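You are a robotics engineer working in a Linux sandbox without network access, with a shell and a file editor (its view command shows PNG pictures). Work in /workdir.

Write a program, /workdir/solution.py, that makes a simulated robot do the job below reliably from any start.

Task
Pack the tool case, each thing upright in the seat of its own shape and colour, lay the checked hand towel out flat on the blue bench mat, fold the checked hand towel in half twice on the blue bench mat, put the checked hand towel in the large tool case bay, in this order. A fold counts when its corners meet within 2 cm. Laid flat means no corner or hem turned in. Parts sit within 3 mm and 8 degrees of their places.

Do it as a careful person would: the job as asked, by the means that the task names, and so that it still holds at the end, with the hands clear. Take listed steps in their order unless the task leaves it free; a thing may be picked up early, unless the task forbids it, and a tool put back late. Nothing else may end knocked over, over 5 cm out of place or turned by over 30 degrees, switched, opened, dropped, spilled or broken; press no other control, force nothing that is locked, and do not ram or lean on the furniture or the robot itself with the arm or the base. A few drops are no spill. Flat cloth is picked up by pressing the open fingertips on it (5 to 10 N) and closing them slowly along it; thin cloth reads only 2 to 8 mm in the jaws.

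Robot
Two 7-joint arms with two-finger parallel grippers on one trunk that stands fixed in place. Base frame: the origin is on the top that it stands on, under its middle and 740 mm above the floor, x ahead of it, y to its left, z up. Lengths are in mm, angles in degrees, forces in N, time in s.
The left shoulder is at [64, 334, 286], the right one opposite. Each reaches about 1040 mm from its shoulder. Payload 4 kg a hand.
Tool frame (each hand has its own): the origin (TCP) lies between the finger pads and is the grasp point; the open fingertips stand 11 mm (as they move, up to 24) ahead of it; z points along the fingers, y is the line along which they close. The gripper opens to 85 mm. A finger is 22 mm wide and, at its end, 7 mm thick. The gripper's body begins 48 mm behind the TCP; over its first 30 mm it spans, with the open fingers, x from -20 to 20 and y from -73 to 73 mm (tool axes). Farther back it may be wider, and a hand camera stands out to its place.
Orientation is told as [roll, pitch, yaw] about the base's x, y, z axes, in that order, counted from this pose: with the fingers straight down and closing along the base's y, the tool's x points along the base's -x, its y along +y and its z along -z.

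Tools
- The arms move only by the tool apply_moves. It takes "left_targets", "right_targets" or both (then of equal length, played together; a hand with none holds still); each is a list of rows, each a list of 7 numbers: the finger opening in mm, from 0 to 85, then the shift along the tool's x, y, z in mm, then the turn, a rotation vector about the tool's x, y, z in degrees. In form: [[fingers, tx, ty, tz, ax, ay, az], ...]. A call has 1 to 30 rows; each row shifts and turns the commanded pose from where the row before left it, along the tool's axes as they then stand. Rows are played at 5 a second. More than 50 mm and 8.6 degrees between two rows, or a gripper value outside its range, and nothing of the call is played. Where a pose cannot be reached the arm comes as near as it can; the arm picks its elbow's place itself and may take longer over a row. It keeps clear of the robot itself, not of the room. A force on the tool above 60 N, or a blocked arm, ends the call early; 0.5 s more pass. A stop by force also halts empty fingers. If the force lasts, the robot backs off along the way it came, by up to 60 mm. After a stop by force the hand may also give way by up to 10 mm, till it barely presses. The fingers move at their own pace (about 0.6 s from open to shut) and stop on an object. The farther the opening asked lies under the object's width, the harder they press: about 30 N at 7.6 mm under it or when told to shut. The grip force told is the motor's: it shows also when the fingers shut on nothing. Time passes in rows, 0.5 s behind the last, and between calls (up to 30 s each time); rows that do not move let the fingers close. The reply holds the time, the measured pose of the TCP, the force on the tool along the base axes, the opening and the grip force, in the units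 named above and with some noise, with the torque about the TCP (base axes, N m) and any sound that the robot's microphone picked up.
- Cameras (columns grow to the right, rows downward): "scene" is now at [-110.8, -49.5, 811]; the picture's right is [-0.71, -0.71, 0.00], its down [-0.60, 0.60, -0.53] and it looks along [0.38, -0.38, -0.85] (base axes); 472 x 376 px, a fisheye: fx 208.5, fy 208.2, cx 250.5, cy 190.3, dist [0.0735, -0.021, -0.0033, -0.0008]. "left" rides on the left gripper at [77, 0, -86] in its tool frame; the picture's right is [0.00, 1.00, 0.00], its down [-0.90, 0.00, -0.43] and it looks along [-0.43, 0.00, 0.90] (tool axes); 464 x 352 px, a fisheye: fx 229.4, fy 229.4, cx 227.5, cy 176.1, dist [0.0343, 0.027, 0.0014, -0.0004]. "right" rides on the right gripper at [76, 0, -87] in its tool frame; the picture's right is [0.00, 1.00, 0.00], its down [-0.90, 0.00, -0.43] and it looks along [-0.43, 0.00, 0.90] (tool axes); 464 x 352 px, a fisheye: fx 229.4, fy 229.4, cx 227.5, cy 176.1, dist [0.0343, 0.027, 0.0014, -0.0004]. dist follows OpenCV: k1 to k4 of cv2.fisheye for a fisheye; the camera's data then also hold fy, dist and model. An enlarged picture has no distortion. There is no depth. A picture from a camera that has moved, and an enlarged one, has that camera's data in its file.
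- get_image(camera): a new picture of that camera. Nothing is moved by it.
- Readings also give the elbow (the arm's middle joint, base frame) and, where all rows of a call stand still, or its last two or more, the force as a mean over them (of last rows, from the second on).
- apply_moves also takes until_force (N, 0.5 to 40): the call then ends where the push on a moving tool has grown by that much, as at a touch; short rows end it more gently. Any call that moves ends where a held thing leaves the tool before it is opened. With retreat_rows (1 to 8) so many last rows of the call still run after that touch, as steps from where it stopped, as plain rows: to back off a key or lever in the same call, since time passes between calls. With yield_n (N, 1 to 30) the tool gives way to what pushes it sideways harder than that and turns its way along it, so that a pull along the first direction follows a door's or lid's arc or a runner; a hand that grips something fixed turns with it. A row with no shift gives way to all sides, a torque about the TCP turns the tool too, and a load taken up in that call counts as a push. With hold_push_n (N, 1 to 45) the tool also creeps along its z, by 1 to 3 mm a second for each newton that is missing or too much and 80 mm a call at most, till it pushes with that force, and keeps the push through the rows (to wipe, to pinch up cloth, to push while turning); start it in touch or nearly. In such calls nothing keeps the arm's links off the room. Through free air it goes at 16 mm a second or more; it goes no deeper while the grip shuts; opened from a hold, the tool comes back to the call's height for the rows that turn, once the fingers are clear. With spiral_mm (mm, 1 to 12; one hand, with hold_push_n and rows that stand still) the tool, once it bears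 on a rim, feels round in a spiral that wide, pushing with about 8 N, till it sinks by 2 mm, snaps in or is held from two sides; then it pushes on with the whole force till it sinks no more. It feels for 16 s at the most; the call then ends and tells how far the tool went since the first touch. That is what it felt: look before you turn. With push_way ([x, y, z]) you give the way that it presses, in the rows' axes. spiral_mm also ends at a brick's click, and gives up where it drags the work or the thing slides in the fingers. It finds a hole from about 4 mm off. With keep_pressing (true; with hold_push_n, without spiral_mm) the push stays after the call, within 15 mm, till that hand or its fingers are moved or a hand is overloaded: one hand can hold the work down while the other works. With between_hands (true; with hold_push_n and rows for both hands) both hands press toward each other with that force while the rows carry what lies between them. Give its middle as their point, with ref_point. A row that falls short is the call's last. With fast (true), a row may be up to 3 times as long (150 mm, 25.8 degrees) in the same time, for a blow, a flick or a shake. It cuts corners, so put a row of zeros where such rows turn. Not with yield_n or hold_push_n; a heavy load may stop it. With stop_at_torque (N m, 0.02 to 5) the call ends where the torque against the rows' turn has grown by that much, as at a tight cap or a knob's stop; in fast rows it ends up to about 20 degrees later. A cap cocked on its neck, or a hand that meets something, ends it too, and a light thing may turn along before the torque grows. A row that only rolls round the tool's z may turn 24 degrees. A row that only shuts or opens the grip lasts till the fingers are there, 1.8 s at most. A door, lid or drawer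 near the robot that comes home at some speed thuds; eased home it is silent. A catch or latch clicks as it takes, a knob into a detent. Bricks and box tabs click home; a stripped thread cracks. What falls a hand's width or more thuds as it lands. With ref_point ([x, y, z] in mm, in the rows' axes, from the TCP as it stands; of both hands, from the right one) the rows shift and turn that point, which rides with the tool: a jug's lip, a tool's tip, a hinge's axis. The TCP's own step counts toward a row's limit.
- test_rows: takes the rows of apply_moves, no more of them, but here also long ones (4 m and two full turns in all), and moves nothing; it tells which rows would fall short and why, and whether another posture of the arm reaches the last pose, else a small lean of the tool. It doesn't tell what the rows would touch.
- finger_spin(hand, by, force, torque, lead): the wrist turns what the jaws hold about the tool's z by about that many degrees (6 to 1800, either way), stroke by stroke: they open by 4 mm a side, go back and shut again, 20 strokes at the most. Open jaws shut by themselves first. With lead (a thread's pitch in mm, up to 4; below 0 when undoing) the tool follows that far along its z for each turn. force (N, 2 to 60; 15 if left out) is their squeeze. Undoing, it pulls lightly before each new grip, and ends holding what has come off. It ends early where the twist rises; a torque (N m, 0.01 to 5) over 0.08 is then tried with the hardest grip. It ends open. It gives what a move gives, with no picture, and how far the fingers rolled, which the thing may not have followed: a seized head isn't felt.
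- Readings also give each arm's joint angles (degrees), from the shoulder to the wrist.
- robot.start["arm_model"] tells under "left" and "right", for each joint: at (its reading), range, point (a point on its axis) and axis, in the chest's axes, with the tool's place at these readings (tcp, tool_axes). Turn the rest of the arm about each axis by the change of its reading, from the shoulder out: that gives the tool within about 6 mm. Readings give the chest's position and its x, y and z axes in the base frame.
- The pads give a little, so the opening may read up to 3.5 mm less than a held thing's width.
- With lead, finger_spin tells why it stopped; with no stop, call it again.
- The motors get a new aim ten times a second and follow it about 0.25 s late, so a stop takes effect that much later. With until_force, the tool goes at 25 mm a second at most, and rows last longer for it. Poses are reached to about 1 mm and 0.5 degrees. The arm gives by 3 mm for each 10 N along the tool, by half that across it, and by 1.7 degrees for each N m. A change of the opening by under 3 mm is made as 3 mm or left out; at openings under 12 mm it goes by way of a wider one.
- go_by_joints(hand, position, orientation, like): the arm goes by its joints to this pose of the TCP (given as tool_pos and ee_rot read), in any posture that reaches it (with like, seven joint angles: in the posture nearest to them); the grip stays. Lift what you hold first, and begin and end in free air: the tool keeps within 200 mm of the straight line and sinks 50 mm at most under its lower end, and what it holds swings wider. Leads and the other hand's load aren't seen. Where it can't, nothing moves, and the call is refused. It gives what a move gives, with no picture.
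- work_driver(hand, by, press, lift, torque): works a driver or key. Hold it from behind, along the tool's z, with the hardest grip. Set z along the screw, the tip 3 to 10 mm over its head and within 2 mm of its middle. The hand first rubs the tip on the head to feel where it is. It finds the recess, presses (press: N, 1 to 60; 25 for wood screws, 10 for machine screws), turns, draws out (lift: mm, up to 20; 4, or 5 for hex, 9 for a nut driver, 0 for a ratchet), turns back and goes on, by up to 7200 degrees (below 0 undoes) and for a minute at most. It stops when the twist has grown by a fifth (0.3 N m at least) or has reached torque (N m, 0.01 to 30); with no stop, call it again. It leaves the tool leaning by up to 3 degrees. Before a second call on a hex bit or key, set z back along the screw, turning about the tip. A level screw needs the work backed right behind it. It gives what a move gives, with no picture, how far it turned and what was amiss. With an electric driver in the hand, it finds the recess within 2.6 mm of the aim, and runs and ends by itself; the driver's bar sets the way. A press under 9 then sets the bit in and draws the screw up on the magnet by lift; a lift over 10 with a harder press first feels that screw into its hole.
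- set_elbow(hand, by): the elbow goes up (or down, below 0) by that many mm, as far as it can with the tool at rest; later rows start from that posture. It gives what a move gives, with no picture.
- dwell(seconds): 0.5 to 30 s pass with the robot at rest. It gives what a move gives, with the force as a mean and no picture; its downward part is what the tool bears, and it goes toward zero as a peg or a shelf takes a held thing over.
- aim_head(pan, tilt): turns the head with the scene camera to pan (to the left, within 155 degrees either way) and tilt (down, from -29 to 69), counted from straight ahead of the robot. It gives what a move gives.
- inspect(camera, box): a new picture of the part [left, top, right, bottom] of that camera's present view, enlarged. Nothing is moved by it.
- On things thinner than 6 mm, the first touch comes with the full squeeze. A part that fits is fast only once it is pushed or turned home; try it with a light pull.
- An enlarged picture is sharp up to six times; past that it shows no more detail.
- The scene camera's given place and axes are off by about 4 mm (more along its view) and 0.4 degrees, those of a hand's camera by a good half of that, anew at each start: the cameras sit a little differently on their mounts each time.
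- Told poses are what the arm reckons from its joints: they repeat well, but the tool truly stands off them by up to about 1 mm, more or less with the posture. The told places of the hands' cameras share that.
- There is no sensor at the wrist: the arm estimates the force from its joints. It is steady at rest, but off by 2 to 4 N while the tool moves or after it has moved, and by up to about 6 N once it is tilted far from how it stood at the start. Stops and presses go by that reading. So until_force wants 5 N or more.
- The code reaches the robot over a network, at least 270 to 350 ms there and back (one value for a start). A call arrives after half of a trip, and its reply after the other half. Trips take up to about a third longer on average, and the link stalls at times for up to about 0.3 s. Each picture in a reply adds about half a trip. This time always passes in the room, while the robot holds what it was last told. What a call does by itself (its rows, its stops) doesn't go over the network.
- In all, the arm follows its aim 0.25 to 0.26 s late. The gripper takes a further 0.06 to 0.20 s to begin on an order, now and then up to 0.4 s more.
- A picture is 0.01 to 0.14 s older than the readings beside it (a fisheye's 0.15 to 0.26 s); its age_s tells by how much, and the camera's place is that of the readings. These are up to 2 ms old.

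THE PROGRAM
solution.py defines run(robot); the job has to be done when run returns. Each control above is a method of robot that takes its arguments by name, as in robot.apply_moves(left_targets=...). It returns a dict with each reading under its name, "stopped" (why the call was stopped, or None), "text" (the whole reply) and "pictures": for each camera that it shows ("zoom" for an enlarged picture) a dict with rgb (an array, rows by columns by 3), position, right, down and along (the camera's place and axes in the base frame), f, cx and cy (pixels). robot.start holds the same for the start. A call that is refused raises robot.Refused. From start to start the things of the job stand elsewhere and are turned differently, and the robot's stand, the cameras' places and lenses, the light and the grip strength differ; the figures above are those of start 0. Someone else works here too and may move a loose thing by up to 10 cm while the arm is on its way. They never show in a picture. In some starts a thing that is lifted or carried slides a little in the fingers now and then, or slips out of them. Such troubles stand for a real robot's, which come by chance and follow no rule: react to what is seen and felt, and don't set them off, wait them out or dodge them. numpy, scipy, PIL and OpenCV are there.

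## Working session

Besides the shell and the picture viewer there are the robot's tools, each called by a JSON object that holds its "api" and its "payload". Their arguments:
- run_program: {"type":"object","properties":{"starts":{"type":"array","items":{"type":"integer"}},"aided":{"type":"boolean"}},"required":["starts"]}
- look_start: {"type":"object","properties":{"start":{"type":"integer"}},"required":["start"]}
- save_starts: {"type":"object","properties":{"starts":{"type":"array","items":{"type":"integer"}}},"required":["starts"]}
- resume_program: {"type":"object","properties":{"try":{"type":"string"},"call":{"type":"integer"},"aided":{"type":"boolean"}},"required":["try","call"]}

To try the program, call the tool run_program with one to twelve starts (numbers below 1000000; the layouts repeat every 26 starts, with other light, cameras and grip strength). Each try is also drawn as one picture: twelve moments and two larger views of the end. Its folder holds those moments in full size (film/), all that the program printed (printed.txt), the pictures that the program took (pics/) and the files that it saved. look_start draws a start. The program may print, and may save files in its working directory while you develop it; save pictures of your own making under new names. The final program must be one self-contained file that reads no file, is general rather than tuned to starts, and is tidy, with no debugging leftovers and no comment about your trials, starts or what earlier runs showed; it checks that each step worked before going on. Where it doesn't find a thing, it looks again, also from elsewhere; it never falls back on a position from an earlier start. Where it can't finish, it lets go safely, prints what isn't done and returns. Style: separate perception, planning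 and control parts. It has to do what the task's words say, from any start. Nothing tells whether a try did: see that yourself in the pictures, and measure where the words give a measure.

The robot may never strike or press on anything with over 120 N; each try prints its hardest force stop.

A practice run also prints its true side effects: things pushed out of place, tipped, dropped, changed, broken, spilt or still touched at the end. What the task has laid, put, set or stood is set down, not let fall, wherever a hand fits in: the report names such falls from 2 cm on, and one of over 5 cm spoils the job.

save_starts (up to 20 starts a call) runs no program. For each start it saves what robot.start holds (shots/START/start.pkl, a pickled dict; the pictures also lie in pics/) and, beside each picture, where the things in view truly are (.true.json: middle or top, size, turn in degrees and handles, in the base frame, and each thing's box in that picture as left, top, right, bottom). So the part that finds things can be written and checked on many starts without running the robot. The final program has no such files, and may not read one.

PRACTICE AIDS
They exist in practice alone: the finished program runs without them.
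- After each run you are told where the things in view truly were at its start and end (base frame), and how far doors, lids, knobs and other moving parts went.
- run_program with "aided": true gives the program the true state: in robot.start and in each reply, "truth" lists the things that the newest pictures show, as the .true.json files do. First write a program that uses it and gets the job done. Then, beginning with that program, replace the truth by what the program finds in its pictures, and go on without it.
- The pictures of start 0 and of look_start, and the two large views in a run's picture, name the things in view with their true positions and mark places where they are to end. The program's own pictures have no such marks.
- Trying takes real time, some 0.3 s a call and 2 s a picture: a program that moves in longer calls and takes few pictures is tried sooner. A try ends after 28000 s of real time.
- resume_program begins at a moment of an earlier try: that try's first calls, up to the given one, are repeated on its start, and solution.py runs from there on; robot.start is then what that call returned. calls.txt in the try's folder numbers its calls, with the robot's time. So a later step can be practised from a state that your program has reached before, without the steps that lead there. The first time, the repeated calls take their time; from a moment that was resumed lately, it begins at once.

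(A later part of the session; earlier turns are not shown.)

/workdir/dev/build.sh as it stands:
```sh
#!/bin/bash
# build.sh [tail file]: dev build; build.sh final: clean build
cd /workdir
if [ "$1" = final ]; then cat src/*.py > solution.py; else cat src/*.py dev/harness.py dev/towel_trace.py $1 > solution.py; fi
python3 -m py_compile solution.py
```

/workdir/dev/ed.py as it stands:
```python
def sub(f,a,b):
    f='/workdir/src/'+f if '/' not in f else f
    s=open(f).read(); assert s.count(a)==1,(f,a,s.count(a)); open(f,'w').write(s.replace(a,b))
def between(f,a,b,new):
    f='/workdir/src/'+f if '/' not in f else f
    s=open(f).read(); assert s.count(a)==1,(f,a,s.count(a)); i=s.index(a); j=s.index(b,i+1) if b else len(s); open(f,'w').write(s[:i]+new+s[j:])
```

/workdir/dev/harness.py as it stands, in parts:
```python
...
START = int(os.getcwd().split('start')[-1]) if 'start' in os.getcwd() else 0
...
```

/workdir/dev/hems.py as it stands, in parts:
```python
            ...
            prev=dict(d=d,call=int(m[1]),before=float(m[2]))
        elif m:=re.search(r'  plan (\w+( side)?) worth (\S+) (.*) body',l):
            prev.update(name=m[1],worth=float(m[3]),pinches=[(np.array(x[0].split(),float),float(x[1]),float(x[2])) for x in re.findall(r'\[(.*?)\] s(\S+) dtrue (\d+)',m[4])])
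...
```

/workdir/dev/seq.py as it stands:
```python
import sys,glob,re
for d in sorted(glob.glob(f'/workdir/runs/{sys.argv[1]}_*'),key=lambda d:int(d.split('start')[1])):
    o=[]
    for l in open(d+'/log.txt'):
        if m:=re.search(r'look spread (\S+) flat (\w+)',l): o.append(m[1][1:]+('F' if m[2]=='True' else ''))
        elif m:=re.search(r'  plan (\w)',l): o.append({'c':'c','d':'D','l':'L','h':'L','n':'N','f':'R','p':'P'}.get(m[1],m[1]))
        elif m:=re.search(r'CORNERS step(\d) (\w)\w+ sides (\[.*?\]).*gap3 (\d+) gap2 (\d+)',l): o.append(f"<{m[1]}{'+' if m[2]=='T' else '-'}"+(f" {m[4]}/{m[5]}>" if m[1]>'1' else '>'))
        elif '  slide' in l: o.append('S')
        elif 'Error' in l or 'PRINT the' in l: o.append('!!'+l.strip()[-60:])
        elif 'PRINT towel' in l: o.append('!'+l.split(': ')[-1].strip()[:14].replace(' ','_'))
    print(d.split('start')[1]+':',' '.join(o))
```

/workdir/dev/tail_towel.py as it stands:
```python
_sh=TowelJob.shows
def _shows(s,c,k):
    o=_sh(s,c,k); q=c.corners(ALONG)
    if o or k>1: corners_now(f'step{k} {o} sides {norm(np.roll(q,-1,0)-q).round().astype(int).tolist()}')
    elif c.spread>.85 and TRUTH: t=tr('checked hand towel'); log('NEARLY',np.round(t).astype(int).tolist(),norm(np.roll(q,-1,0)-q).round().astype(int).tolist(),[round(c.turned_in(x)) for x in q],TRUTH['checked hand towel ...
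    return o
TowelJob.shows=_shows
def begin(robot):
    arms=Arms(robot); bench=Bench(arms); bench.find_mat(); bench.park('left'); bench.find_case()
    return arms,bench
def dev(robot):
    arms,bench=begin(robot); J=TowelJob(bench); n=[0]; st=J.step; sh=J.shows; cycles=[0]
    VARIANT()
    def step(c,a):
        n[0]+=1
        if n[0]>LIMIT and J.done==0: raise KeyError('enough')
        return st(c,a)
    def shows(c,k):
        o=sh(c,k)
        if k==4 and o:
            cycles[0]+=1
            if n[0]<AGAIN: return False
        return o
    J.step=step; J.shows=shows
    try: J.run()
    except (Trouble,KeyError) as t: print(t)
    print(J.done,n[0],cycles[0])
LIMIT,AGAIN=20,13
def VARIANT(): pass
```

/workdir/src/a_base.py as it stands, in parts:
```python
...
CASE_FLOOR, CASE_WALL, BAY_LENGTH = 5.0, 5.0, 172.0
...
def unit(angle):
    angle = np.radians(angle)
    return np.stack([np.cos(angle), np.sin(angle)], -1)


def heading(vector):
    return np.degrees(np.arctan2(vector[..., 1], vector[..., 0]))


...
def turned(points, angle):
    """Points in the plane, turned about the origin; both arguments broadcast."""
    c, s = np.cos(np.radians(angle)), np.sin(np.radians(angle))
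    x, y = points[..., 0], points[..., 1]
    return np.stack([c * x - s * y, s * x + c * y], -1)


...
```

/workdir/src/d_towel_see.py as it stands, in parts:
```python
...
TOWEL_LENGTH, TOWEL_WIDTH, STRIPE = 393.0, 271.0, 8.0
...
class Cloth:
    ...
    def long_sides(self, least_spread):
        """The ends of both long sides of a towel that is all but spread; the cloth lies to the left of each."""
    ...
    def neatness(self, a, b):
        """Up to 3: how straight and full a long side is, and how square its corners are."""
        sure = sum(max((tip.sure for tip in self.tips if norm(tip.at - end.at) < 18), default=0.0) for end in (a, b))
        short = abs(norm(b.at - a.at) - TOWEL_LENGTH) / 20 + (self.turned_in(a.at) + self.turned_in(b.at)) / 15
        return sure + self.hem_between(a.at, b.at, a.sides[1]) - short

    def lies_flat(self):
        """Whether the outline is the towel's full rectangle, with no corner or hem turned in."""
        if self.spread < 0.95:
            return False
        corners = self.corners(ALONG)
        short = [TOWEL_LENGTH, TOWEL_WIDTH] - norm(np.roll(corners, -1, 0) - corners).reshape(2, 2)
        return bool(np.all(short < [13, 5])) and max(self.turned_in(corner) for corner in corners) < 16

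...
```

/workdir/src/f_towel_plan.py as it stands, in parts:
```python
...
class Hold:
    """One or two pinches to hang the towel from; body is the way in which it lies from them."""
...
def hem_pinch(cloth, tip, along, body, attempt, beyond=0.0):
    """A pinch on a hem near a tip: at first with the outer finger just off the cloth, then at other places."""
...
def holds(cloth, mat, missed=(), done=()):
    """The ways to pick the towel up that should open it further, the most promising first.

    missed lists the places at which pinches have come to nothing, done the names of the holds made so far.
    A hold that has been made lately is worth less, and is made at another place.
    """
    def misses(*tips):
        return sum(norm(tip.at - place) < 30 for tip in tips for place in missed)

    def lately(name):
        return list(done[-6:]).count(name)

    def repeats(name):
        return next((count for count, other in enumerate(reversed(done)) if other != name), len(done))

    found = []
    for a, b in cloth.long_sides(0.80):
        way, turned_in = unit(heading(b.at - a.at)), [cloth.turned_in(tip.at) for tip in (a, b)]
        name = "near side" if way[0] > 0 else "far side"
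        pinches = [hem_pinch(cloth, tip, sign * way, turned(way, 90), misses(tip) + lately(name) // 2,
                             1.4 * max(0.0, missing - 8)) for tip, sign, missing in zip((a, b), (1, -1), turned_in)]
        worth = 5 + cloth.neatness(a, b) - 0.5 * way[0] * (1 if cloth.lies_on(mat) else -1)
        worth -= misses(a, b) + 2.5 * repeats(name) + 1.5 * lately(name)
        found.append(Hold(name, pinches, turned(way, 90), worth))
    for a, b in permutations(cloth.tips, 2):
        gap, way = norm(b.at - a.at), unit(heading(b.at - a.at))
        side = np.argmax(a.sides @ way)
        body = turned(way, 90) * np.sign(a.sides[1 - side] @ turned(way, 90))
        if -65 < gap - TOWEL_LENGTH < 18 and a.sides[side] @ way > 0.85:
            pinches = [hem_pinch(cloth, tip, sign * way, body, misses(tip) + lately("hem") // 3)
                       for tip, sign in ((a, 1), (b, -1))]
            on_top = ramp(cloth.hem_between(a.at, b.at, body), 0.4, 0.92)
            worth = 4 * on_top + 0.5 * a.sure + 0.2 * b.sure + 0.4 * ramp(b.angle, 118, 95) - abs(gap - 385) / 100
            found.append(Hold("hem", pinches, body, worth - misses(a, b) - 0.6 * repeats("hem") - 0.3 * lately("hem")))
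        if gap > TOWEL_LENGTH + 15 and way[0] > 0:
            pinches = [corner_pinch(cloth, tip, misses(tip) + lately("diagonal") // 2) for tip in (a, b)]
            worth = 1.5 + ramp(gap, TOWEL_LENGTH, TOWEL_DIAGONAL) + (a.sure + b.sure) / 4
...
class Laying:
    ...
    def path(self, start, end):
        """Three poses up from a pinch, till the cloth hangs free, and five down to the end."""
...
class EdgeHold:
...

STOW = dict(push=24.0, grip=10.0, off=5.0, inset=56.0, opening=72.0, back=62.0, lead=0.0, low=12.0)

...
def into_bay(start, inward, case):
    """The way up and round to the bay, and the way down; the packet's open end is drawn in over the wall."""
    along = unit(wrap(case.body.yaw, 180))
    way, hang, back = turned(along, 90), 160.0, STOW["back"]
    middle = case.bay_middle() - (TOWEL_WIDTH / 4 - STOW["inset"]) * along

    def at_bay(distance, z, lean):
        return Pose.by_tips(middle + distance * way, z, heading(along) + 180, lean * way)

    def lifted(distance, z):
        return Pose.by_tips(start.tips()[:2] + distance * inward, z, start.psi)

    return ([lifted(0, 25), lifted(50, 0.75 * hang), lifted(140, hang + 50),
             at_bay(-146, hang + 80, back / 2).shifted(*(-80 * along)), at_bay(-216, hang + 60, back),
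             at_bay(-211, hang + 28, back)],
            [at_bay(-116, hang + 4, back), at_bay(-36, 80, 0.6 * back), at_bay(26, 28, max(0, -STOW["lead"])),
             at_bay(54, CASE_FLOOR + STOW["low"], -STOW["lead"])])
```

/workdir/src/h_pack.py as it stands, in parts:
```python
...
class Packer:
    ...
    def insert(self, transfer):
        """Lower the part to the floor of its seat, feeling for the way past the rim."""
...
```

View /workdir/view/a.png

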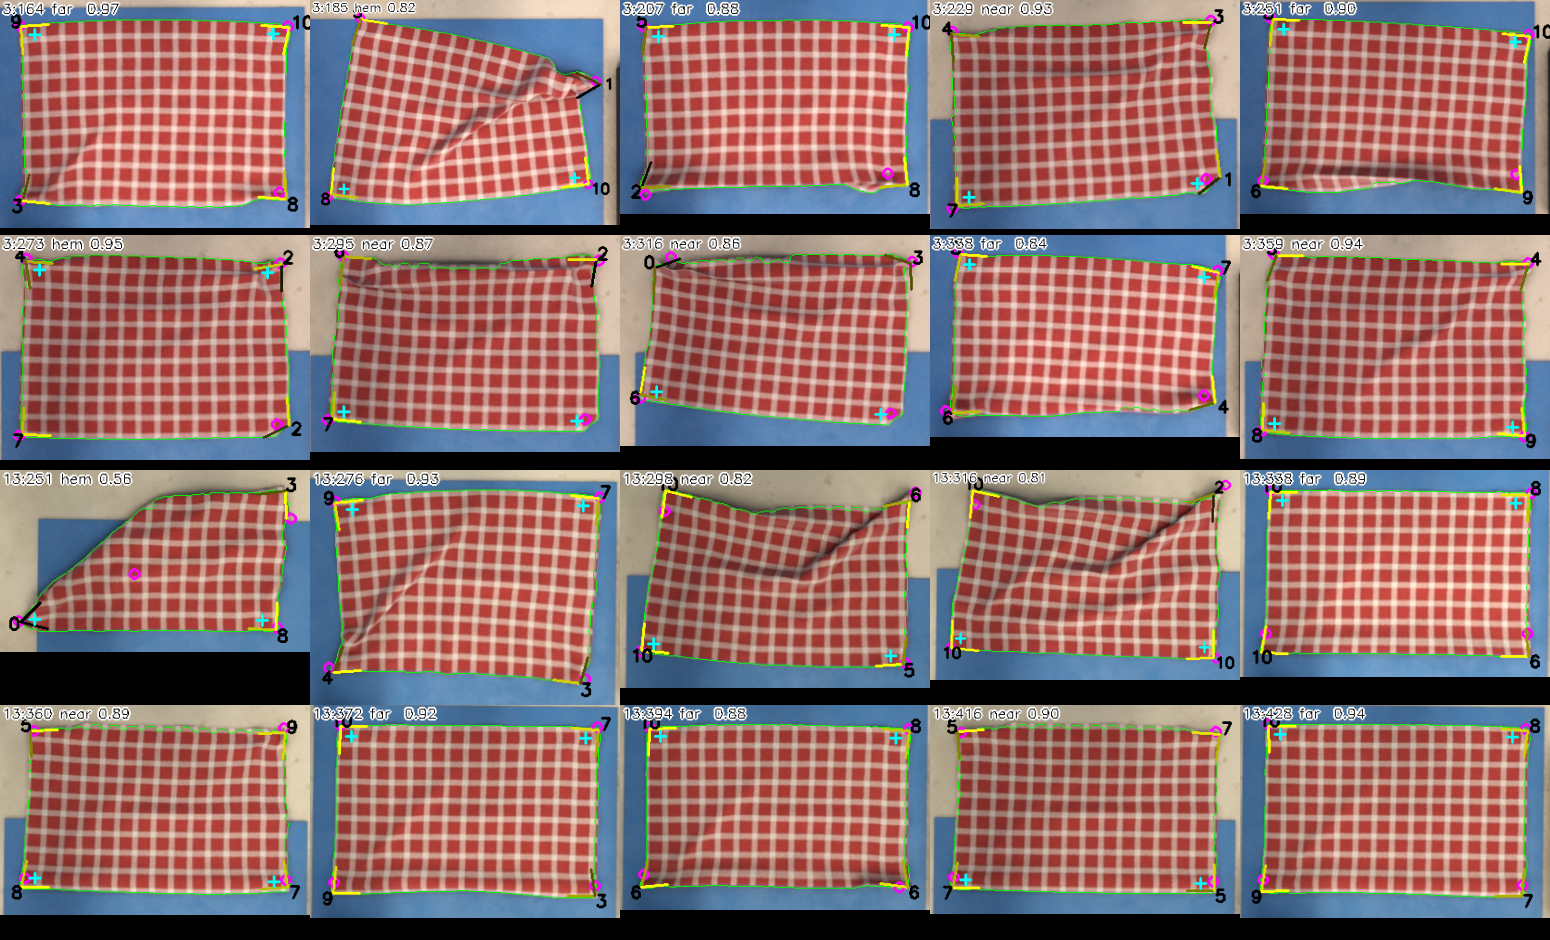

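```bash
cd /workdir; cat > /tmp/e.py <<'EOF'
import sys; sys.path.insert(0,'dev')
from ed import *
f='src/f_towel_plan.py'
between(f,'    found = []\n    for a, b in cloth.long_sides(0.80):','    for a, b in permutations','''    found = []
    for a, b in cloth.long_sides(0.80):
        way, turned_in = unit(heading(b.at - a.at)), [cloth.turned_in(tip.at) for tip in (a, b)]
        pinches = [hem_pinch(cloth, tip, sign * way, turned(way, 90), misses(tip), 1.4 * max(0.0, missing - 8))
                   for tip, sign, missing in zip((a, b), (1, -1), turned_in)]
        worth = cloth.neatness(a, b) - misses(a, b) - 0.35 * sum("side" in name for name in done[-9:])
        if way[0] > 0:
            found.append(Hold("near side", pinches, turned(way, 90), worth + 4.5 - 1.5 * lately("near side")))
        else:
            found.append(Hold("far side", pinches, turned(way, 90), worth + 6 - 2.5 * repeats("far side")))
            found.append(Hold("side, over", pinches, turned(way, -90), worth + 4.8 - 1.5 * lately("side, over")))
''')
sub(f,'if -65 < gap - TOWEL_LENGTH < 18 and a.sides[side] @ way > 0.85:','if -65 < gap - TOWEL_LENGTH < 18 and a.sides[side] @ way > 0.85 and cloth.spread < 0.88:')
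sub(f,'    A hold that has been made lately is worth less, and is made at another place.\n','    A hold that has been made lately is worth less. Laying the towel over on its other face opens a tucked hem.\n')
sub(f,'push=24.0, grip=10.0, off=5.0, inset=56.0, opening=72.0,','push=24.0, grip=25.0, off=5.0, early=0, inset=56.0, opening=85.0,')
sub(f,'''[at_bay(-116, hang + 4, back), at_bay(-36, 80, 0.6 * back), at_bay(26, 28, max(0, -STOW["lead"])),
             at_bay(54, CASE_FLOOR + STOW["low"], -STOW["lead"])])''','''[at_bay(-116, hang + 4, back), at_bay(-36, 80, 0.6 * back), at_bay(26, 28, max(0, -STOW["lead"])),
             at_bay(54, CASE_FLOOR + STOW["low"], -STOW["lead"])] if not STOW["early"] else
            [at_bay(-116, hang + 4, back), at_bay(-4, 70, back), at_bay(22, 38, 25), at_bay(44, CASE_FLOOR + STOW["low"], 0)])''')
sub('src/d_towel_see.py','for corner in corners) < 16','for corner in corners) < 8.5')
sub('dev/tail_towel.py','def VARIANT(): pass','def VARIANT(): STOW.update(early=START%2)')
sub('dev/tail_towel.py','LIMIT,AGAIN=20,13','LIMIT,AGAIN=16,10')
sub('dev/seq.py',"'p':'P'","'p':'P','s':'O'")
sub('dev/hems.py',r"plan (\w+( side)?) worth",r"plan (\w+( side|, over)?) worth")
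EOF
python3 /tmp/e.py; dev/build.sh dev/tail_towel.py
```

```text
(no output)
```

{"api": "run_program", "payload": {"starts": [0,2,3,6,7,9,11,16,17,18,19,20], "aided": true}}

```text
start 0: the program ran to its end; ended at 814 s after 389 calls; force stops 0; side effects: none; picture: runs/111_start0/film.png
truly, at the start (base frame, mm): solder reel middle [179.0, -442.0, 15.0], turned -141.0 degrees; signal finder middle [254.0, -512.0, 17.0], turned 32.0 degrees; flux tin middle [318.0, -644.0, 11.0], turned -67.0 degrees; aerial splitter middle [394.0, -606.0, 14.0], turned -60.0 degrees; fuse carton middle [450.0, -668.0, 12.0], turned -24.0 degrees; tape roll middle [467.0, -747.0, 10.0], turned -41.0 degrees; meter battery middle [501.0, -810.0, 9.0], turned -27.0 degrees; power adaptor middle [587.0, -825.0, 23.0], turned 40.0 degrees; checked hand towel middle [729.0, -229.0, 20.0], its own corners [[720.0, -305.0, 1.0], [607.0, -207.0, 2.0], [681.0, -145.0, 23.0], [842.0, -226.0, 1.0]], 26% lying open; blue bench mat top [332.0, -269.0, 3.0], turned -45.0 degrees; large tool case bay top [552.0, -530.0, 5.0], turned -45.0 degrees
truly, at the end (base frame, mm): solder reel middle [179.0, -442.0, 15.0], turned -141.0 degrees; signal finder middle [254.0, -512.0, 17.0], turned 32.0 degrees; flux tin middle [318.0, -644.0, 11.0], turned -67.0 degrees; aerial splitter middle [394.0, -606.0, 14.0], turned -60.0 degrees; fuse carton middle [450.0, -668.0, 12.0], turned -24.0 degrees; tape roll middle [467.0, -747.0, 10.0], turned -41.0 degrees; meter battery middle [501.0, -810.0, 9.0], turned -27.0 degrees; power adaptor middle [587.0, -825.0, 23.0], turned 40.0 degrees; checked hand towel middle [555.0, -513.0, 11.0], its own corners [[445.0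, -534.0, 22.0], [446.0, -534.0, 10.0], [442.0, -527.0, 7.0], [469.0, -532.0, 6.0]], 24% lying open; blue bench mat top [332.0, -269.0, 3.0], turned -45.0 degrees; large tool case bay top [552.0, -530.0, 5.0], turned -45.0 degrees; tool case middle [605.0, -583.0, 18.0], turned -45.0 degrees
4 18 1

start 2: the program ran to its end; ended at 766 s after 381 calls; force stops 0; side effects: none; picture: runs/111_start2/film.png
truly, at the start (base frame, mm): solder reel middle [227.0, -470.0, 15.0], turned -146.0 degrees; signal finder middle [272.0, -550.0, 17.0], turned 72.0 degrees; flux tin middle [182.0, -400.0, 11.0], turned -103.0 degrees; aerial splitter middle [335.0, -629.0, 14.0], turned -76.0 degrees; fuse carton middle [445.0, -650.0, 12.0], turned -127.0 degrees; tape roll middle [431.0, -732.0, 10.0], turned -99.0 degrees; meter battery middle [526.0, -777.0, 9.0], turned -133.0 degrees; power adaptor middle [566.0, -833.0, 23.0], turned -47.0 degrees; checked hand towel middle [669.0, -272.0, 19.0], its own corners [[649.0, -323.0, 1.0], [561.0, -227.0, 2.0], [594.0, -211.0, 1.0], [771.0, -286.0, 1.0]], 21% lying open; blue bench mat top [332.0, -269.0, 3.0], turned -45.0 degrees; large tool case bay top [552.0, -530.0, 5.0], turned -45.0 degrees
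truly, at the end (base frame, mm): solder reel middle [227.0, -470.0, 15.0], turned -146.0 degrees; signal finder middle [272.0, -550.0, 17.0], turned 72.0 degrees; flux tin middle [182.0, -400.0, 11.0], turned -103.0 degrees; aerial splitter middle [335.0, -629.0, 14.0], turned -76.0 degrees; fuse carton middle [445.0, -650.0, 12.0], turned -127.0 degrees; tape roll middle [431.0, -732.0, 10.0], turned -99.0 degrees; meter battery middle [526.0, -777.0, 9.0], turned -133.0 degrees; power adaptor middle [566.0, -833.0, 23.0], turned -47.0 degrees; checked hand towel middle [560.0, -519.0, 13.0], its own corners [[447.0, -533.0, 12.0], [450.0, -534.0, 11.0], [447.0, -531.0, 6.0], [476.0, -530.0, 6.0]], 24% lying open; blue bench mat top [332.0, -269.0, 3.0], turned -45.0 degrees; large tool case bay top [552.0, -530.0, 5.0], turned -45.0 degrees; tool case middle [605.0, -583.0, 18.0], turned -45.0 degrees
4 18 1

start 3: the program ran to its end; ended at 708 s after 347 calls; force stops 0; side effects: none; picture: runs/111_start3/film.png
truly, at the start (base frame, mm): solder reel middle [172.0, -413.0, 15.0], turned -13.0 degrees; signal finder middle [259.0, -521.0, 17.0], turned 127.0 degrees; flux tin middle [306.0, -597.0, 11.0], turned 53.0 degrees; aerial splitter middle [379.0, -615.0, 14.0], turned -105.0 degrees; fuse carton middle [410.0, -684.0, 12.0], turned -62.0 degrees; tape roll middle [449.0, -745.0, 10.0], turned -56.0 degrees; meter battery middle [540.0, -761.0, 9.0], turned 41.0 degrees; power adaptor middle [590.0, -827.0, 23.0], turned 50.0 degrees; checked hand towel middle [703.0, -238.0, 23.0], its own corners [[706.0, -314.0, 1.0], [574.0, -245.0, 2.0], [639.0, -192.0, 8.0], [803.0, -220.0, 1.0]], 23% lying open; blue bench mat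 top [332.0, -269.0, 3.0], turned -45.0 degrees; large tool case bay top [552.0, -530.0, 5.0], turned -45.0 degrees; tool case middle [605.0, -583.0, 18.0], turned -45.0 degrees
truly, at the end (base frame, mm): solder reel middle [172.0, -413.0, 15.0], turned -13.0 degrees; signal finder middle [259.0, -521.0, 17.0], turned 127.0 degrees; flux tin middle [306.0, -597.0, 11.0], turned 53.0 degrees; aerial splitter middle [379.0, -615.0, 14.0], turned -105.0 degrees; fuse carton middle [410.0, -684.0, 12.0], turned -62.0 degrees; tape roll middle [449.0, -745.0, 10.0], turned -56.0 degrees; meter battery middle [540.0, -761.0, 9.0], turned 41.0 degrees; power adaptor middle [590.0, -827.0, 23.0], turned 50.0 degrees; checked hand towel middle [351.0, -170.0, 12.0], its own corners [[304.0, -255.0, 4.0], [147.0, -59.0, 1.0], [416.0, -201.0, 4.0], [540.0, -301.0, 4.0]], 65% lying open; blue bench mat top [332.0, -269.0, 3.0], turned -45.0 degrees; large tool case bay top [552.0, -530.0, 5.0], turned -45.0 degrees
'enough'
0 17 1

start 6: the program ran to its end; ended at 790 s after 381 calls; force stops 0; side effects: none; picture: runs/111_start6/film.png
truly, at the start (base frame, mm): solder reel middle [230.0, -521.0, 15.0], turned -146.0 degrees; signal finder middle [157.0, -435.0, 17.0], turned 116.0 degrees; flux tin middle [323.0, -541.0, 11.0], turned -148.0 degrees; aerial splitter middle [346.0, -647.0, 14.0], turned -172.0 degrees; fuse carton middle [433.0, -668.0, 12.0], turned -70.0 degrees; tape roll middle [268.0, -584.0, 10.0], turned 142.0 degrees; meter battery middle [470.0, -744.0, 9.0], turned 11.0 degrees; power adaptor middle [559.0, -823.0, 23.0], turned -30.0 degrees; checked hand towel middle [657.0, -214.0, 22.0], its own corners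 [[667.0, -289.0, 1.0], [530.0, -219.0, 2.0], [620.0, -153.0, 10.0], [711.0, -300.0, 17.0]], 25% lying open; blue bench mat top [332.0, -269.0, 3.0], turned -45.0 degrees; large tool case bay top [552.0, -530.0, 5.0], turned -45.0 degrees; tool case middle [605.0, -583.0, 18.0], turned -45.0 degrees
truly, at the end (base frame, mm): solder reel middle [230.0, -521.0, 15.0], turned -146.0 degrees; signal finder middle [157.0, -435.0, 17.0], turned 116.0 degrees; flux tin middle [323.0, -541.0, 11.0], turned -148.0 degrees; aerial splitter middle [346.0, -647.0, 14.0], turned -172.0 degrees; fuse carton middle [433.0, -668.0, 12.0], turned -70.0 degrees; tape roll middle [268.0, -584.0, 10.0], turned 142.0 degrees; meter battery middle [470.0, -744.0, 9.0], turned 11.0 degrees; power adaptor middle [559.0, -823.0, 23.0], turned -30.0 degrees; checked hand towel middle [562.0, -522.0, 12.0], its own corners [[455.0, -544.0, 17.0], [477.0, -541.0, 10.0], [450.0, -536.0, 8.0], [456.0, -539.0, 6.0]], 25% lying open; blue bench mat top [332.0, -269.0, 3.0], turned -45.0 degrees; large tool case bay top [552.0, -530.0, 5.0], turned -45.0 degrees; tool case middle [605.0, -583.0, 18.0], turned -45.0 degrees
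4 18 1

start 7: the program ran to its end; ended at 821 s after 385 calls; force stops 0; side effects: none; picture: runs/111_start7/film.png
truly, at the start (base frame, mm): solder reel middle [269.0, -480.0, 15.0], turned -136.0 degrees; signal finder middle [169.0, -443.0, 17.0], turned 62.0 degrees; flux tin middle [335.0, -571.0, 11.0], turned 112.0 degrees; aerial splitter middle [393.0, -614.0, 14.0], turned 162.0 degrees; fuse carton middle [249.0, -544.0, 12.0], turned 48.0 degrees; tape roll middle [420.0, -700.0, 10.0], turned -11.0 degrees; meter battery middle [503.0, -800.0, 9.0], turned 165.0 degrees; power adaptor middle [588.0, -827.0, 23.0], turned 51.0 degrees; checked hand towel middle [713.0, -225.0, 22.0], its own corners [[693.0, -289.0, 1.0], [576.0, -203.0, 2.0], [685.0, -142.0, 8.0], [827.0, -214.0, 1.0]], 27% lying open; blue bench mat top [332.0, -269.0, 3.0], turned -45.0 degrees; large tool case bay top [552.0, -530.0, 5.0], turned -45.0 degrees; tool case middle [605.0, -583.0, 18.0], turned -45.0 degrees
truly, at the end (base frame, mm): solder reel middle [269.0, -480.0, 15.0], turned -136.0 degrees; signal finder middle [169.0, -443.0, 17.0], turned 62.0 degrees; flux tin middle [335.0, -571.0, 11.0], turned 112.0 degrees; aerial splitter middle [393.0, -614.0, 14.0], turned 162.0 degrees; fuse carton middle [249.0, -544.0, 12.0], turned 48.0 degrees; tape roll middle [420.0, -700.0, 10.0], turned -11.0 degrees; meter battery middle [503.0, -800.0, 9.0], turned 165.0 degrees; power adaptor middle [588.0, -827.0, 23.0], turned 51.0 degrees; checked hand towel middle [549.0, -525.0, 15.0], its own corners [[467.0, -529.0, 12.0], [473.0, -554.0, 6.0], [441.0, -541.0, 7.0], [442.0, -544.0, 8.0]], 23% lying open; blue bench mat top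 [332.0, -269.0, 3.0], turned -45.0 degrees; large tool case bay top [552.0, -530.0, 5.0], turned -45.0 degrees; tool case middle [605.0, -583.0, 18.0], turned -45.0 degrees
4 18 2

start 9: the program ran to its end; ended at 866 s after 403 calls; force stops 0; side effects: none; picture: runs/111_start9/film.png
truly, at the start (base frame, mm): solder reel middle [288.0, -554.0, 15.0], turned 153.0 degrees; signal finder middle [223.0, -499.0, 17.0], turned 45.0 degrees; flux tin middle [353.0, -568.0, 11.0], turned -50.0 degrees; aerial splitter middle [374.0, -643.0, 14.0], turned 58.0 degrees; fuse carton middle [423.0, -674.0, 12.0], turned -42.0 degrees; tape roll middle [443.0, -748.0, 10.0], turned -129.0 degrees; meter battery middle [543.0, -766.0, 9.0], turned -58.0 degrees; power adaptor middle [571.0, -840.0, 23.0], turned 57.0 degrees; checked hand towel middle [658.0, -225.0, 24.0], its own corners [[665.0, -280.0, 1.0], [540.0, -219.0, 2.0], [615.0, -164.0, 42.0], [785.0, -229.0, 1.0]], 21% lying open; blue bench mat top [332.0, -269.0, 3.0], turned -45.0 degrees; large tool case bay top [552.0, -530.0, 5.0], turned -45.0 degrees; tool case middle [605.0, -583.0, 18.0], turned -45.0 degrees
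truly, at the end (base frame, mm): solder reel middle [288.0, -554.0, 15.0], turned 153.0 degrees; signal finder middle [223.0, -499.0, 17.0], turned 45.0 degrees; flux tin middle [353.0, -568.0, 11.0], turned -50.0 degrees; aerial splitter middle [374.0, -643.0, 14.0], turned 58.0 degrees; fuse carton middle [423.0, -674.0, 12.0], turned -42.0 degrees; tape roll middle [443.0, -748.0, 10.0], turned -129.0 degrees; meter battery middle [543.0, -766.0, 9.0], turned -58.0 degrees; power adaptor middle [571.0, -840.0, 23.0], turned 57.0 degrees; checked hand towel middle [558.0, -529.0, 11.0], its own corners [[448.0, -547.0, 27.0], [447.0, -546.0, 13.0], [443.0, -537.0, 9.0], [455.0, -547.0, 6.0]], 26% lying open; blue bench mat top [332.0, -269.0, 3.0], turned -45.0 degrees; large tool case bay top [552.0, -530.0, 5.0], turned -45.0 degrees; tool case middle [605.0, -583.0, 18.0], turned -45.0 degrees
4 19 2

start 11: the program ran to its end; ended at 521 s after 254 calls; force stops 0; side effects: none; picture: runs/111_start11/film.png
truly, at the start (base frame, mm): solder reel middle [158.0, -398.0, 15.0], turned -87.0 degrees; signal finder middle [244.0, -496.0, 17.0], turned -146.0 degrees; flux tin middle [294.0, -593.0, 11.0], turned 87.0 degrees; aerial splitter middle [350.0, -663.0, 14.0], turned 175.0 degrees; fuse carton middle [446.0, -667.0, 12.0], turned -23.0 degrees; tape roll middle [405.0, -725.0, 10.0], turned 139.0 degrees; meter battery middle [503.0, -777.0, 9.0], turned 119.0 degrees; power adaptor middle [574.0, -813.0, 23.0], turned 135.0 degrees; checked hand towel middle [736.0, -216.0, 22.0], its own corners [[737.0, -274.0, 1.0], [608.0, -202.0, 2.0], [688.0, -162.0, 14.0], [854.0, -257.0, 23.0]], 22% lying open; blue bench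 mat top [332.0, -269.0, 3.0], turned -45.0 degrees; large tool case bay top [552.0, -530.0, 5.0], turned -45.0 degrees
truly, at the end (base frame, mm): solder reel middle [158.0, -398.0, 15.0], turned -87.0 degrees; signal finder middle [244.0, -496.0, 17.0], turned -146.0 degrees; flux tin middle [294.0, -593.0, 11.0], turned 87.0 degrees; aerial splitter middle [350.0, -663.0, 14.0], turned 175.0 degrees; fuse carton middle [446.0, -667.0, 12.0], turned -23.0 degrees; tape roll middle [405.0, -725.0, 10.0], turned 139.0 degrees; meter battery middle [503.0, -777.0, 9.0], turned 119.0 degrees; power adaptor middle [574.0, -813.0, 23.0], turned 135.0 degrees; checked hand towel middle [555.0, -522.0, 12.0], its own corners [[439.0, -525.0, 6.0], [444.0, -537.0, 9.0], [443.0, -541.0, 17.0], [461.0, -517.0, 22.0]], 24% lying open; blue bench mat top [332.0, -269.0, 3.0], turned -45.0 degrees; large tool case bay top [552.0, -530.0, 5.0], turned -45.0 degrees; tool case middle [605.0, -583.0, 18.0], turned -45.0 degrees
4 11 1

start 16: the program ran to its end; ended at 724 s after 360 calls; force stops 0; side effects: none; picture: runs/111_start16/film.png
truly, at the start (base frame, mm): solder reel middle [177.0, -443.0, 15.0], turned 13.0 degrees; signal finder middle [231.0, -520.0, 17.0], turned 121.0 degrees; flux tin middle [329.0, -572.0, 11.0], turned -42.0 degrees; aerial splitter middle [368.0, -646.0, 14.0], turned 55.0 degrees; fuse carton middle [426.0, -657.0, 12.0], turned -43.0 degrees; tape roll middle [453.0, -726.0, 10.0], turned 31.0 degrees; meter battery middle [495.0, -807.0, 9.0], turned 150.0 degrees; power adaptor middle [557.0, -789.0, 23.0], turned 141.0 degrees; checked hand towel middle [710.0, -247.0, 25.0], its own corners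 [[720.0, -344.0, 1.0], [593.0, -245.0, 2.0], [668.0, -194.0, 42.0], [835.0, -270.0, 1.0]], 23% lying open; blue bench mat top [332.0, -269.0, 3.0], turned -45.0 degrees; large tool case bay top [552.0, -530.0, 5.0], turned -45.0 degrees
truly, at the end (base frame, mm): solder reel middle [177.0, -443.0, 15.0], turned 13.0 degrees; signal finder middle [231.0, -520.0, 17.0], turned 121.0 degrees; flux tin middle [329.0, -572.0, 11.0], turned -42.0 degrees; aerial splitter middle [368.0, -646.0, 14.0], turned 55.0 degrees; fuse carton middle [426.0, -657.0, 12.0], turned -43.0 degrees; tape roll middle [453.0, -726.0, 10.0], turned 31.0 degrees; meter battery middle [495.0, -807.0, 9.0], turned 150.0 degrees; power adaptor middle [557.0, -789.0, 23.0], turned 141.0 degrees; checked hand towel middle [476.0, -147.0, 4.0], its own corners [[522.0, -381.0, 9.0], [706.0, -185.0, 11.0], [421.0, 79.0, 1.0], [250.0, -107.0, 18.0]], 96% lying open; blue bench mat top [332.0, -269.0, 3.0], turned -45.0 degrees; large tool case bay top [552.0, -530.0, 5.0], turned -45.0 degrees
'enough'
0 17 0

start 17: the program ran to its end; ended at 713 s after 348 calls; force stops 0; side effects: none; picture: runs/111_start17/film.png
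truly, at the start (base frame, mm): solder reel middle [159.0, -451.0, 15.0], turned 137.0 degrees; signal finder middle [213.0, -491.0, 17.0], turned -139.0 degrees; flux tin middle [288.0, -569.0, 11.0], turned 16.0 degrees; aerial splitter middle [326.0, -650.0, 14.0], turned -45.0 degrees; fuse carton middle [386.0, -610.0, 12.0], turned -111.0 degrees; tape roll middle [469.0, -723.0, 10.0], turned -30.0 degrees; meter battery middle [494.0, -800.0, 9.0], turned -104.0 degrees; power adaptor middle [559.0, -858.0, 23.0], turned -26.0 degrees; checked hand towel middle [715.0, -250.0, 17.0], its own corners [[706.0, -314.0, 1.0], [596.0, -224.0, 1.0], [638.0, -197.0, 25.0], [821.0, -236.0, 2.0]], 27% lying open; blue bench mat top [332.0, -269.0, 3.0], turned -45.0 degrees; large tool case bay top [552.0, -530.0, 5.0], turned -45.0 degrees
truly, at the end (base frame, mm): solder reel middle [159.0, -451.0, 15.0], turned 137.0 degrees; signal finder middle [213.0, -491.0, 17.0], turned -139.0 degrees; flux tin middle [288.0, -569.0, 11.0], turned 16.0 degrees; aerial splitter middle [326.0, -650.0, 14.0], turned -45.0 degrees; fuse carton middle [386.0, -610.0, 12.0], turned -111.0 degrees; checked hand towel middle [322.0, -150.0, 9.0], its own corners [[333.0, -274.0, 4.0], [330.0, -262.0, 20.0], [347.0, -247.0, 5.0], [374.0, -239.0, 4.0]], 28% lying open; blue bench mat top [332.0, -269.0, 3.0], turned -45.0 degrees; large tool case bay top [552.0, -530.0, 5.0], turned -45.0 degrees; lamp starter middle [-7.0, -78.0, 17.0], turned -45.0 degrees
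towel, to be laid flat: the fingers hold no cloth
'enough'
0 17 1

start 18: the program ran to its end; ended at 497 s after 249 calls; force stops 0; side effects: none; picture: runs/111_start18/film.png
truly, at the start (base frame, mm): solder reel middle [144.0, -467.0, 15.0], turned 69.0 degrees; signal finder middle [316.0, -567.0, 17.0], turned 70.0 degrees; flux tin middle [210.0, -493.0, 11.0], turned -139.0 degrees; aerial splitter middle [532.0, -749.0, 14.0], turned 147.0 degrees; fuse carton middle [381.0, -638.0, 12.0], turned 40.0 degrees; tape roll middle [435.0, -717.0, 10.0], turned -55.0 degrees; meter battery middle [493.0, -798.0, 9.0], turned -108.0 degrees; power adaptor middle [591.0, -820.0, 23.0], turned 50.0 degrees; checked hand towel middle [649.0, -187.0, 21.0], its own corners [[639.0, -249.0, 1.0], [526.0, -161.0, 2.0], [628.0, -120.0, 40.0], [738.0, -275.0, 3.0]], 25% lying open; blue bench mat top [332.0, -269.0, 3.0], turned -45.0 degrees; large tool case bay top [552.0, -530.0, 5.0], turned -45.0 degrees
truly, at the end (base frame, mm): solder reel middle [144.0, -467.0, 15.0], turned 69.0 degrees; signal finder middle [316.0, -567.0, 17.0], turned 70.0 degrees; flux tin middle [210.0, -493.0, 11.0], turned -139.0 degrees; aerial splitter middle [532.0, -749.0, 14.0], turned 147.0 degrees; fuse carton middle [381.0, -638.0, 12.0], turned 40.0 degrees; tape roll middle [435.0, -717.0, 10.0], turned -55.0 degrees; meter battery middle [493.0, -798.0, 9.0], turned -108.0 degrees; power adaptor middle [591.0, -820.0, 23.0], turned 50.0 degrees; checked hand towel middle [557.0, -515.0, 11.0], its own corners [[448.0, -534.0, 6.0], [473.0, -532.0, 6.0], [447.0, -529.0, 15.0], [448.0, -526.0, 13.0]], 25% lying open; blue bench mat top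 [332.0, -269.0, 3.0], turned -45.0 degrees; large tool case bay top [552.0, -530.0, 5.0], turned -45.0 degrees; tool case middle [605.0, -583.0, 18.0], turned -45.0 degrees
4 11 1

start 19: the program ran to its end; ended at 496 s after 247 calls; force stops 0; side effects: none; picture: runs/111_start19/film.png
truly, at the start (base frame, mm): solder reel middle [173.0, -479.0, 15.0], turned 142.0 degrees; signal finder middle [229.0, -514.0, 17.0], turned 47.0 degrees; flux tin middle [323.0, -554.0, 11.0], turned 145.0 degrees; aerial splitter middle [338.0, -642.0, 14.0], turned 43.0 degrees; fuse carton middle [378.0, -684.0, 12.0], turned 119.0 degrees; tape roll middle [440.0, -751.0, 10.0], turned 142.0 degrees; meter battery middle [530.0, -774.0, 9.0], turned 96.0 degrees; power adaptor middle [565.0, -856.0, 23.0], turned -152.0 degrees; checked hand towel middle [706.0, -243.0, 21.0], its own corners [[712.0, -314.0, 1.0], [575.0, -259.0, 2.0], [649.0, -197.0, 23.0], [806.0, -188.0, 1.0]], 25% lying open; blue bench mat top [332.0, -269.0, 3.0], turned -45.0 degrees; large tool case bay top [552.0, -530.0, 5.0], turned -45.0 degrees
truly, at the end (base frame, mm): solder reel middle [173.0, -479.0, 15.0], turned 142.0 degrees; signal finder middle [229.0, -514.0, 17.0], turned 47.0 degrees; flux tin middle [323.0, -554.0, 11.0], turned 145.0 degrees; aerial splitter middle [338.0, -642.0, 14.0], turned 43.0 degrees; fuse carton middle [378.0, -684.0, 12.0], turned 119.0 degrees; tape roll middle [440.0, -751.0, 10.0], turned 142.0 degrees; meter battery middle [530.0, -774.0, 9.0], turned 96.0 degrees; power adaptor middle [565.0, -856.0, 23.0], turned -152.0 degrees; checked hand towel middle [558.0, -515.0, 18.0], its own corners [[445.0, -549.0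, 8.0], [450.0, -539.0, 8.0], [483.0, -483.0, 8.0], [473.0, -513.0, 9.0]], 22% lying open; blue bench mat top [332.0, -269.0, 3.0], turned -45.0 degrees; large tool case bay top [552.0, -530.0, 5.0], turned -45.0 degrees; tool case middle [605.0, -583.0, 18.0], turned -45.0 degrees
towel, to be laid flat: the fingers hold no cloth
4 11 1

start 20: the program ran to its end; ended at 678 s after 347 calls; force stops 0; side effects: none; picture: runs/111_start20/film.png
truly, at the start (base frame, mm): solder reel middle [242.0, -517.0, 15.0], turned 61.0 degrees; signal finder middle [181.0, -440.0, 17.0], turned 74.0 degrees; flux tin middle [304.0, -573.0, 11.0], turned -116.0 degrees; aerial splitter middle [365.0, -598.0, 14.0], turned -131.0 degrees; fuse carton middle [433.0, -664.0, 12.0], turned 125.0 degrees; tape roll middle [467.0, -737.0, 10.0], turned -60.0 degrees; meter battery middle [521.0, -777.0, 9.0], turned 37.0 degrees; power adaptor middle [576.0, -831.0, 23.0], turned 59.0 degrees; checked hand towel middle [663.0, -221.0, 17.0], its own corners [[668.0, -278.0, 1.0], [542.0, -229.0, 1.0], [585.0, -169.0, 6.0], [771.0, -147.0, -11.0]], 29% lying open; blue bench mat top [332.0, -269.0, 3.0], turned -45.0 degrees; large tool case bay top [552.0, -530.0, 5.0], turned -45.0 degrees; tool case middle [605.0, -583.0, 18.0], turned -45.0 degrees
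truly, at the end (base frame, mm): solder reel middle [242.0, -517.0, 15.0], turned 61.0 degrees; signal finder middle [181.0, -440.0, 17.0], turned 74.0 degrees; flux tin middle [304.0, -573.0, 11.0], turned -116.0 degrees; aerial splitter middle [365.0, -598.0, 14.0], turned -131.0 degrees; fuse carton middle [433.0, -664.0, 12.0], turned 125.0 degrees; tape roll middle [467.0, -737.0, 10.0], turned -60.0 degrees; meter battery middle [521.0, -777.0, 9.0], turned 37.0 degrees; power adaptor middle [576.0, -831.0, 23.0], turned 59.0 degrees; checked hand towel middle [341.0, -147.0, 8.0], its own corners [[432.0, -226.0, 4.0], [352.0, -256.0, 4.0], [344.0, -263.0, 7.0], [425.0, -236.0, 4.0]], 30% lying open; blue bench mat top [332.0, -269.0, 3.0], turned -45.0 degrees; large tool case bay top [552.0, -530.0, 5.0], turned -45.0 degrees; lamp starter middle [-7.0, -78.0, 17.0], turned -45.0 degrees
towel, to be laid flat: the fingers hold no cloth
towel, to be laid flat: the fingers hold no cloth
'enough'
0 17 0
```

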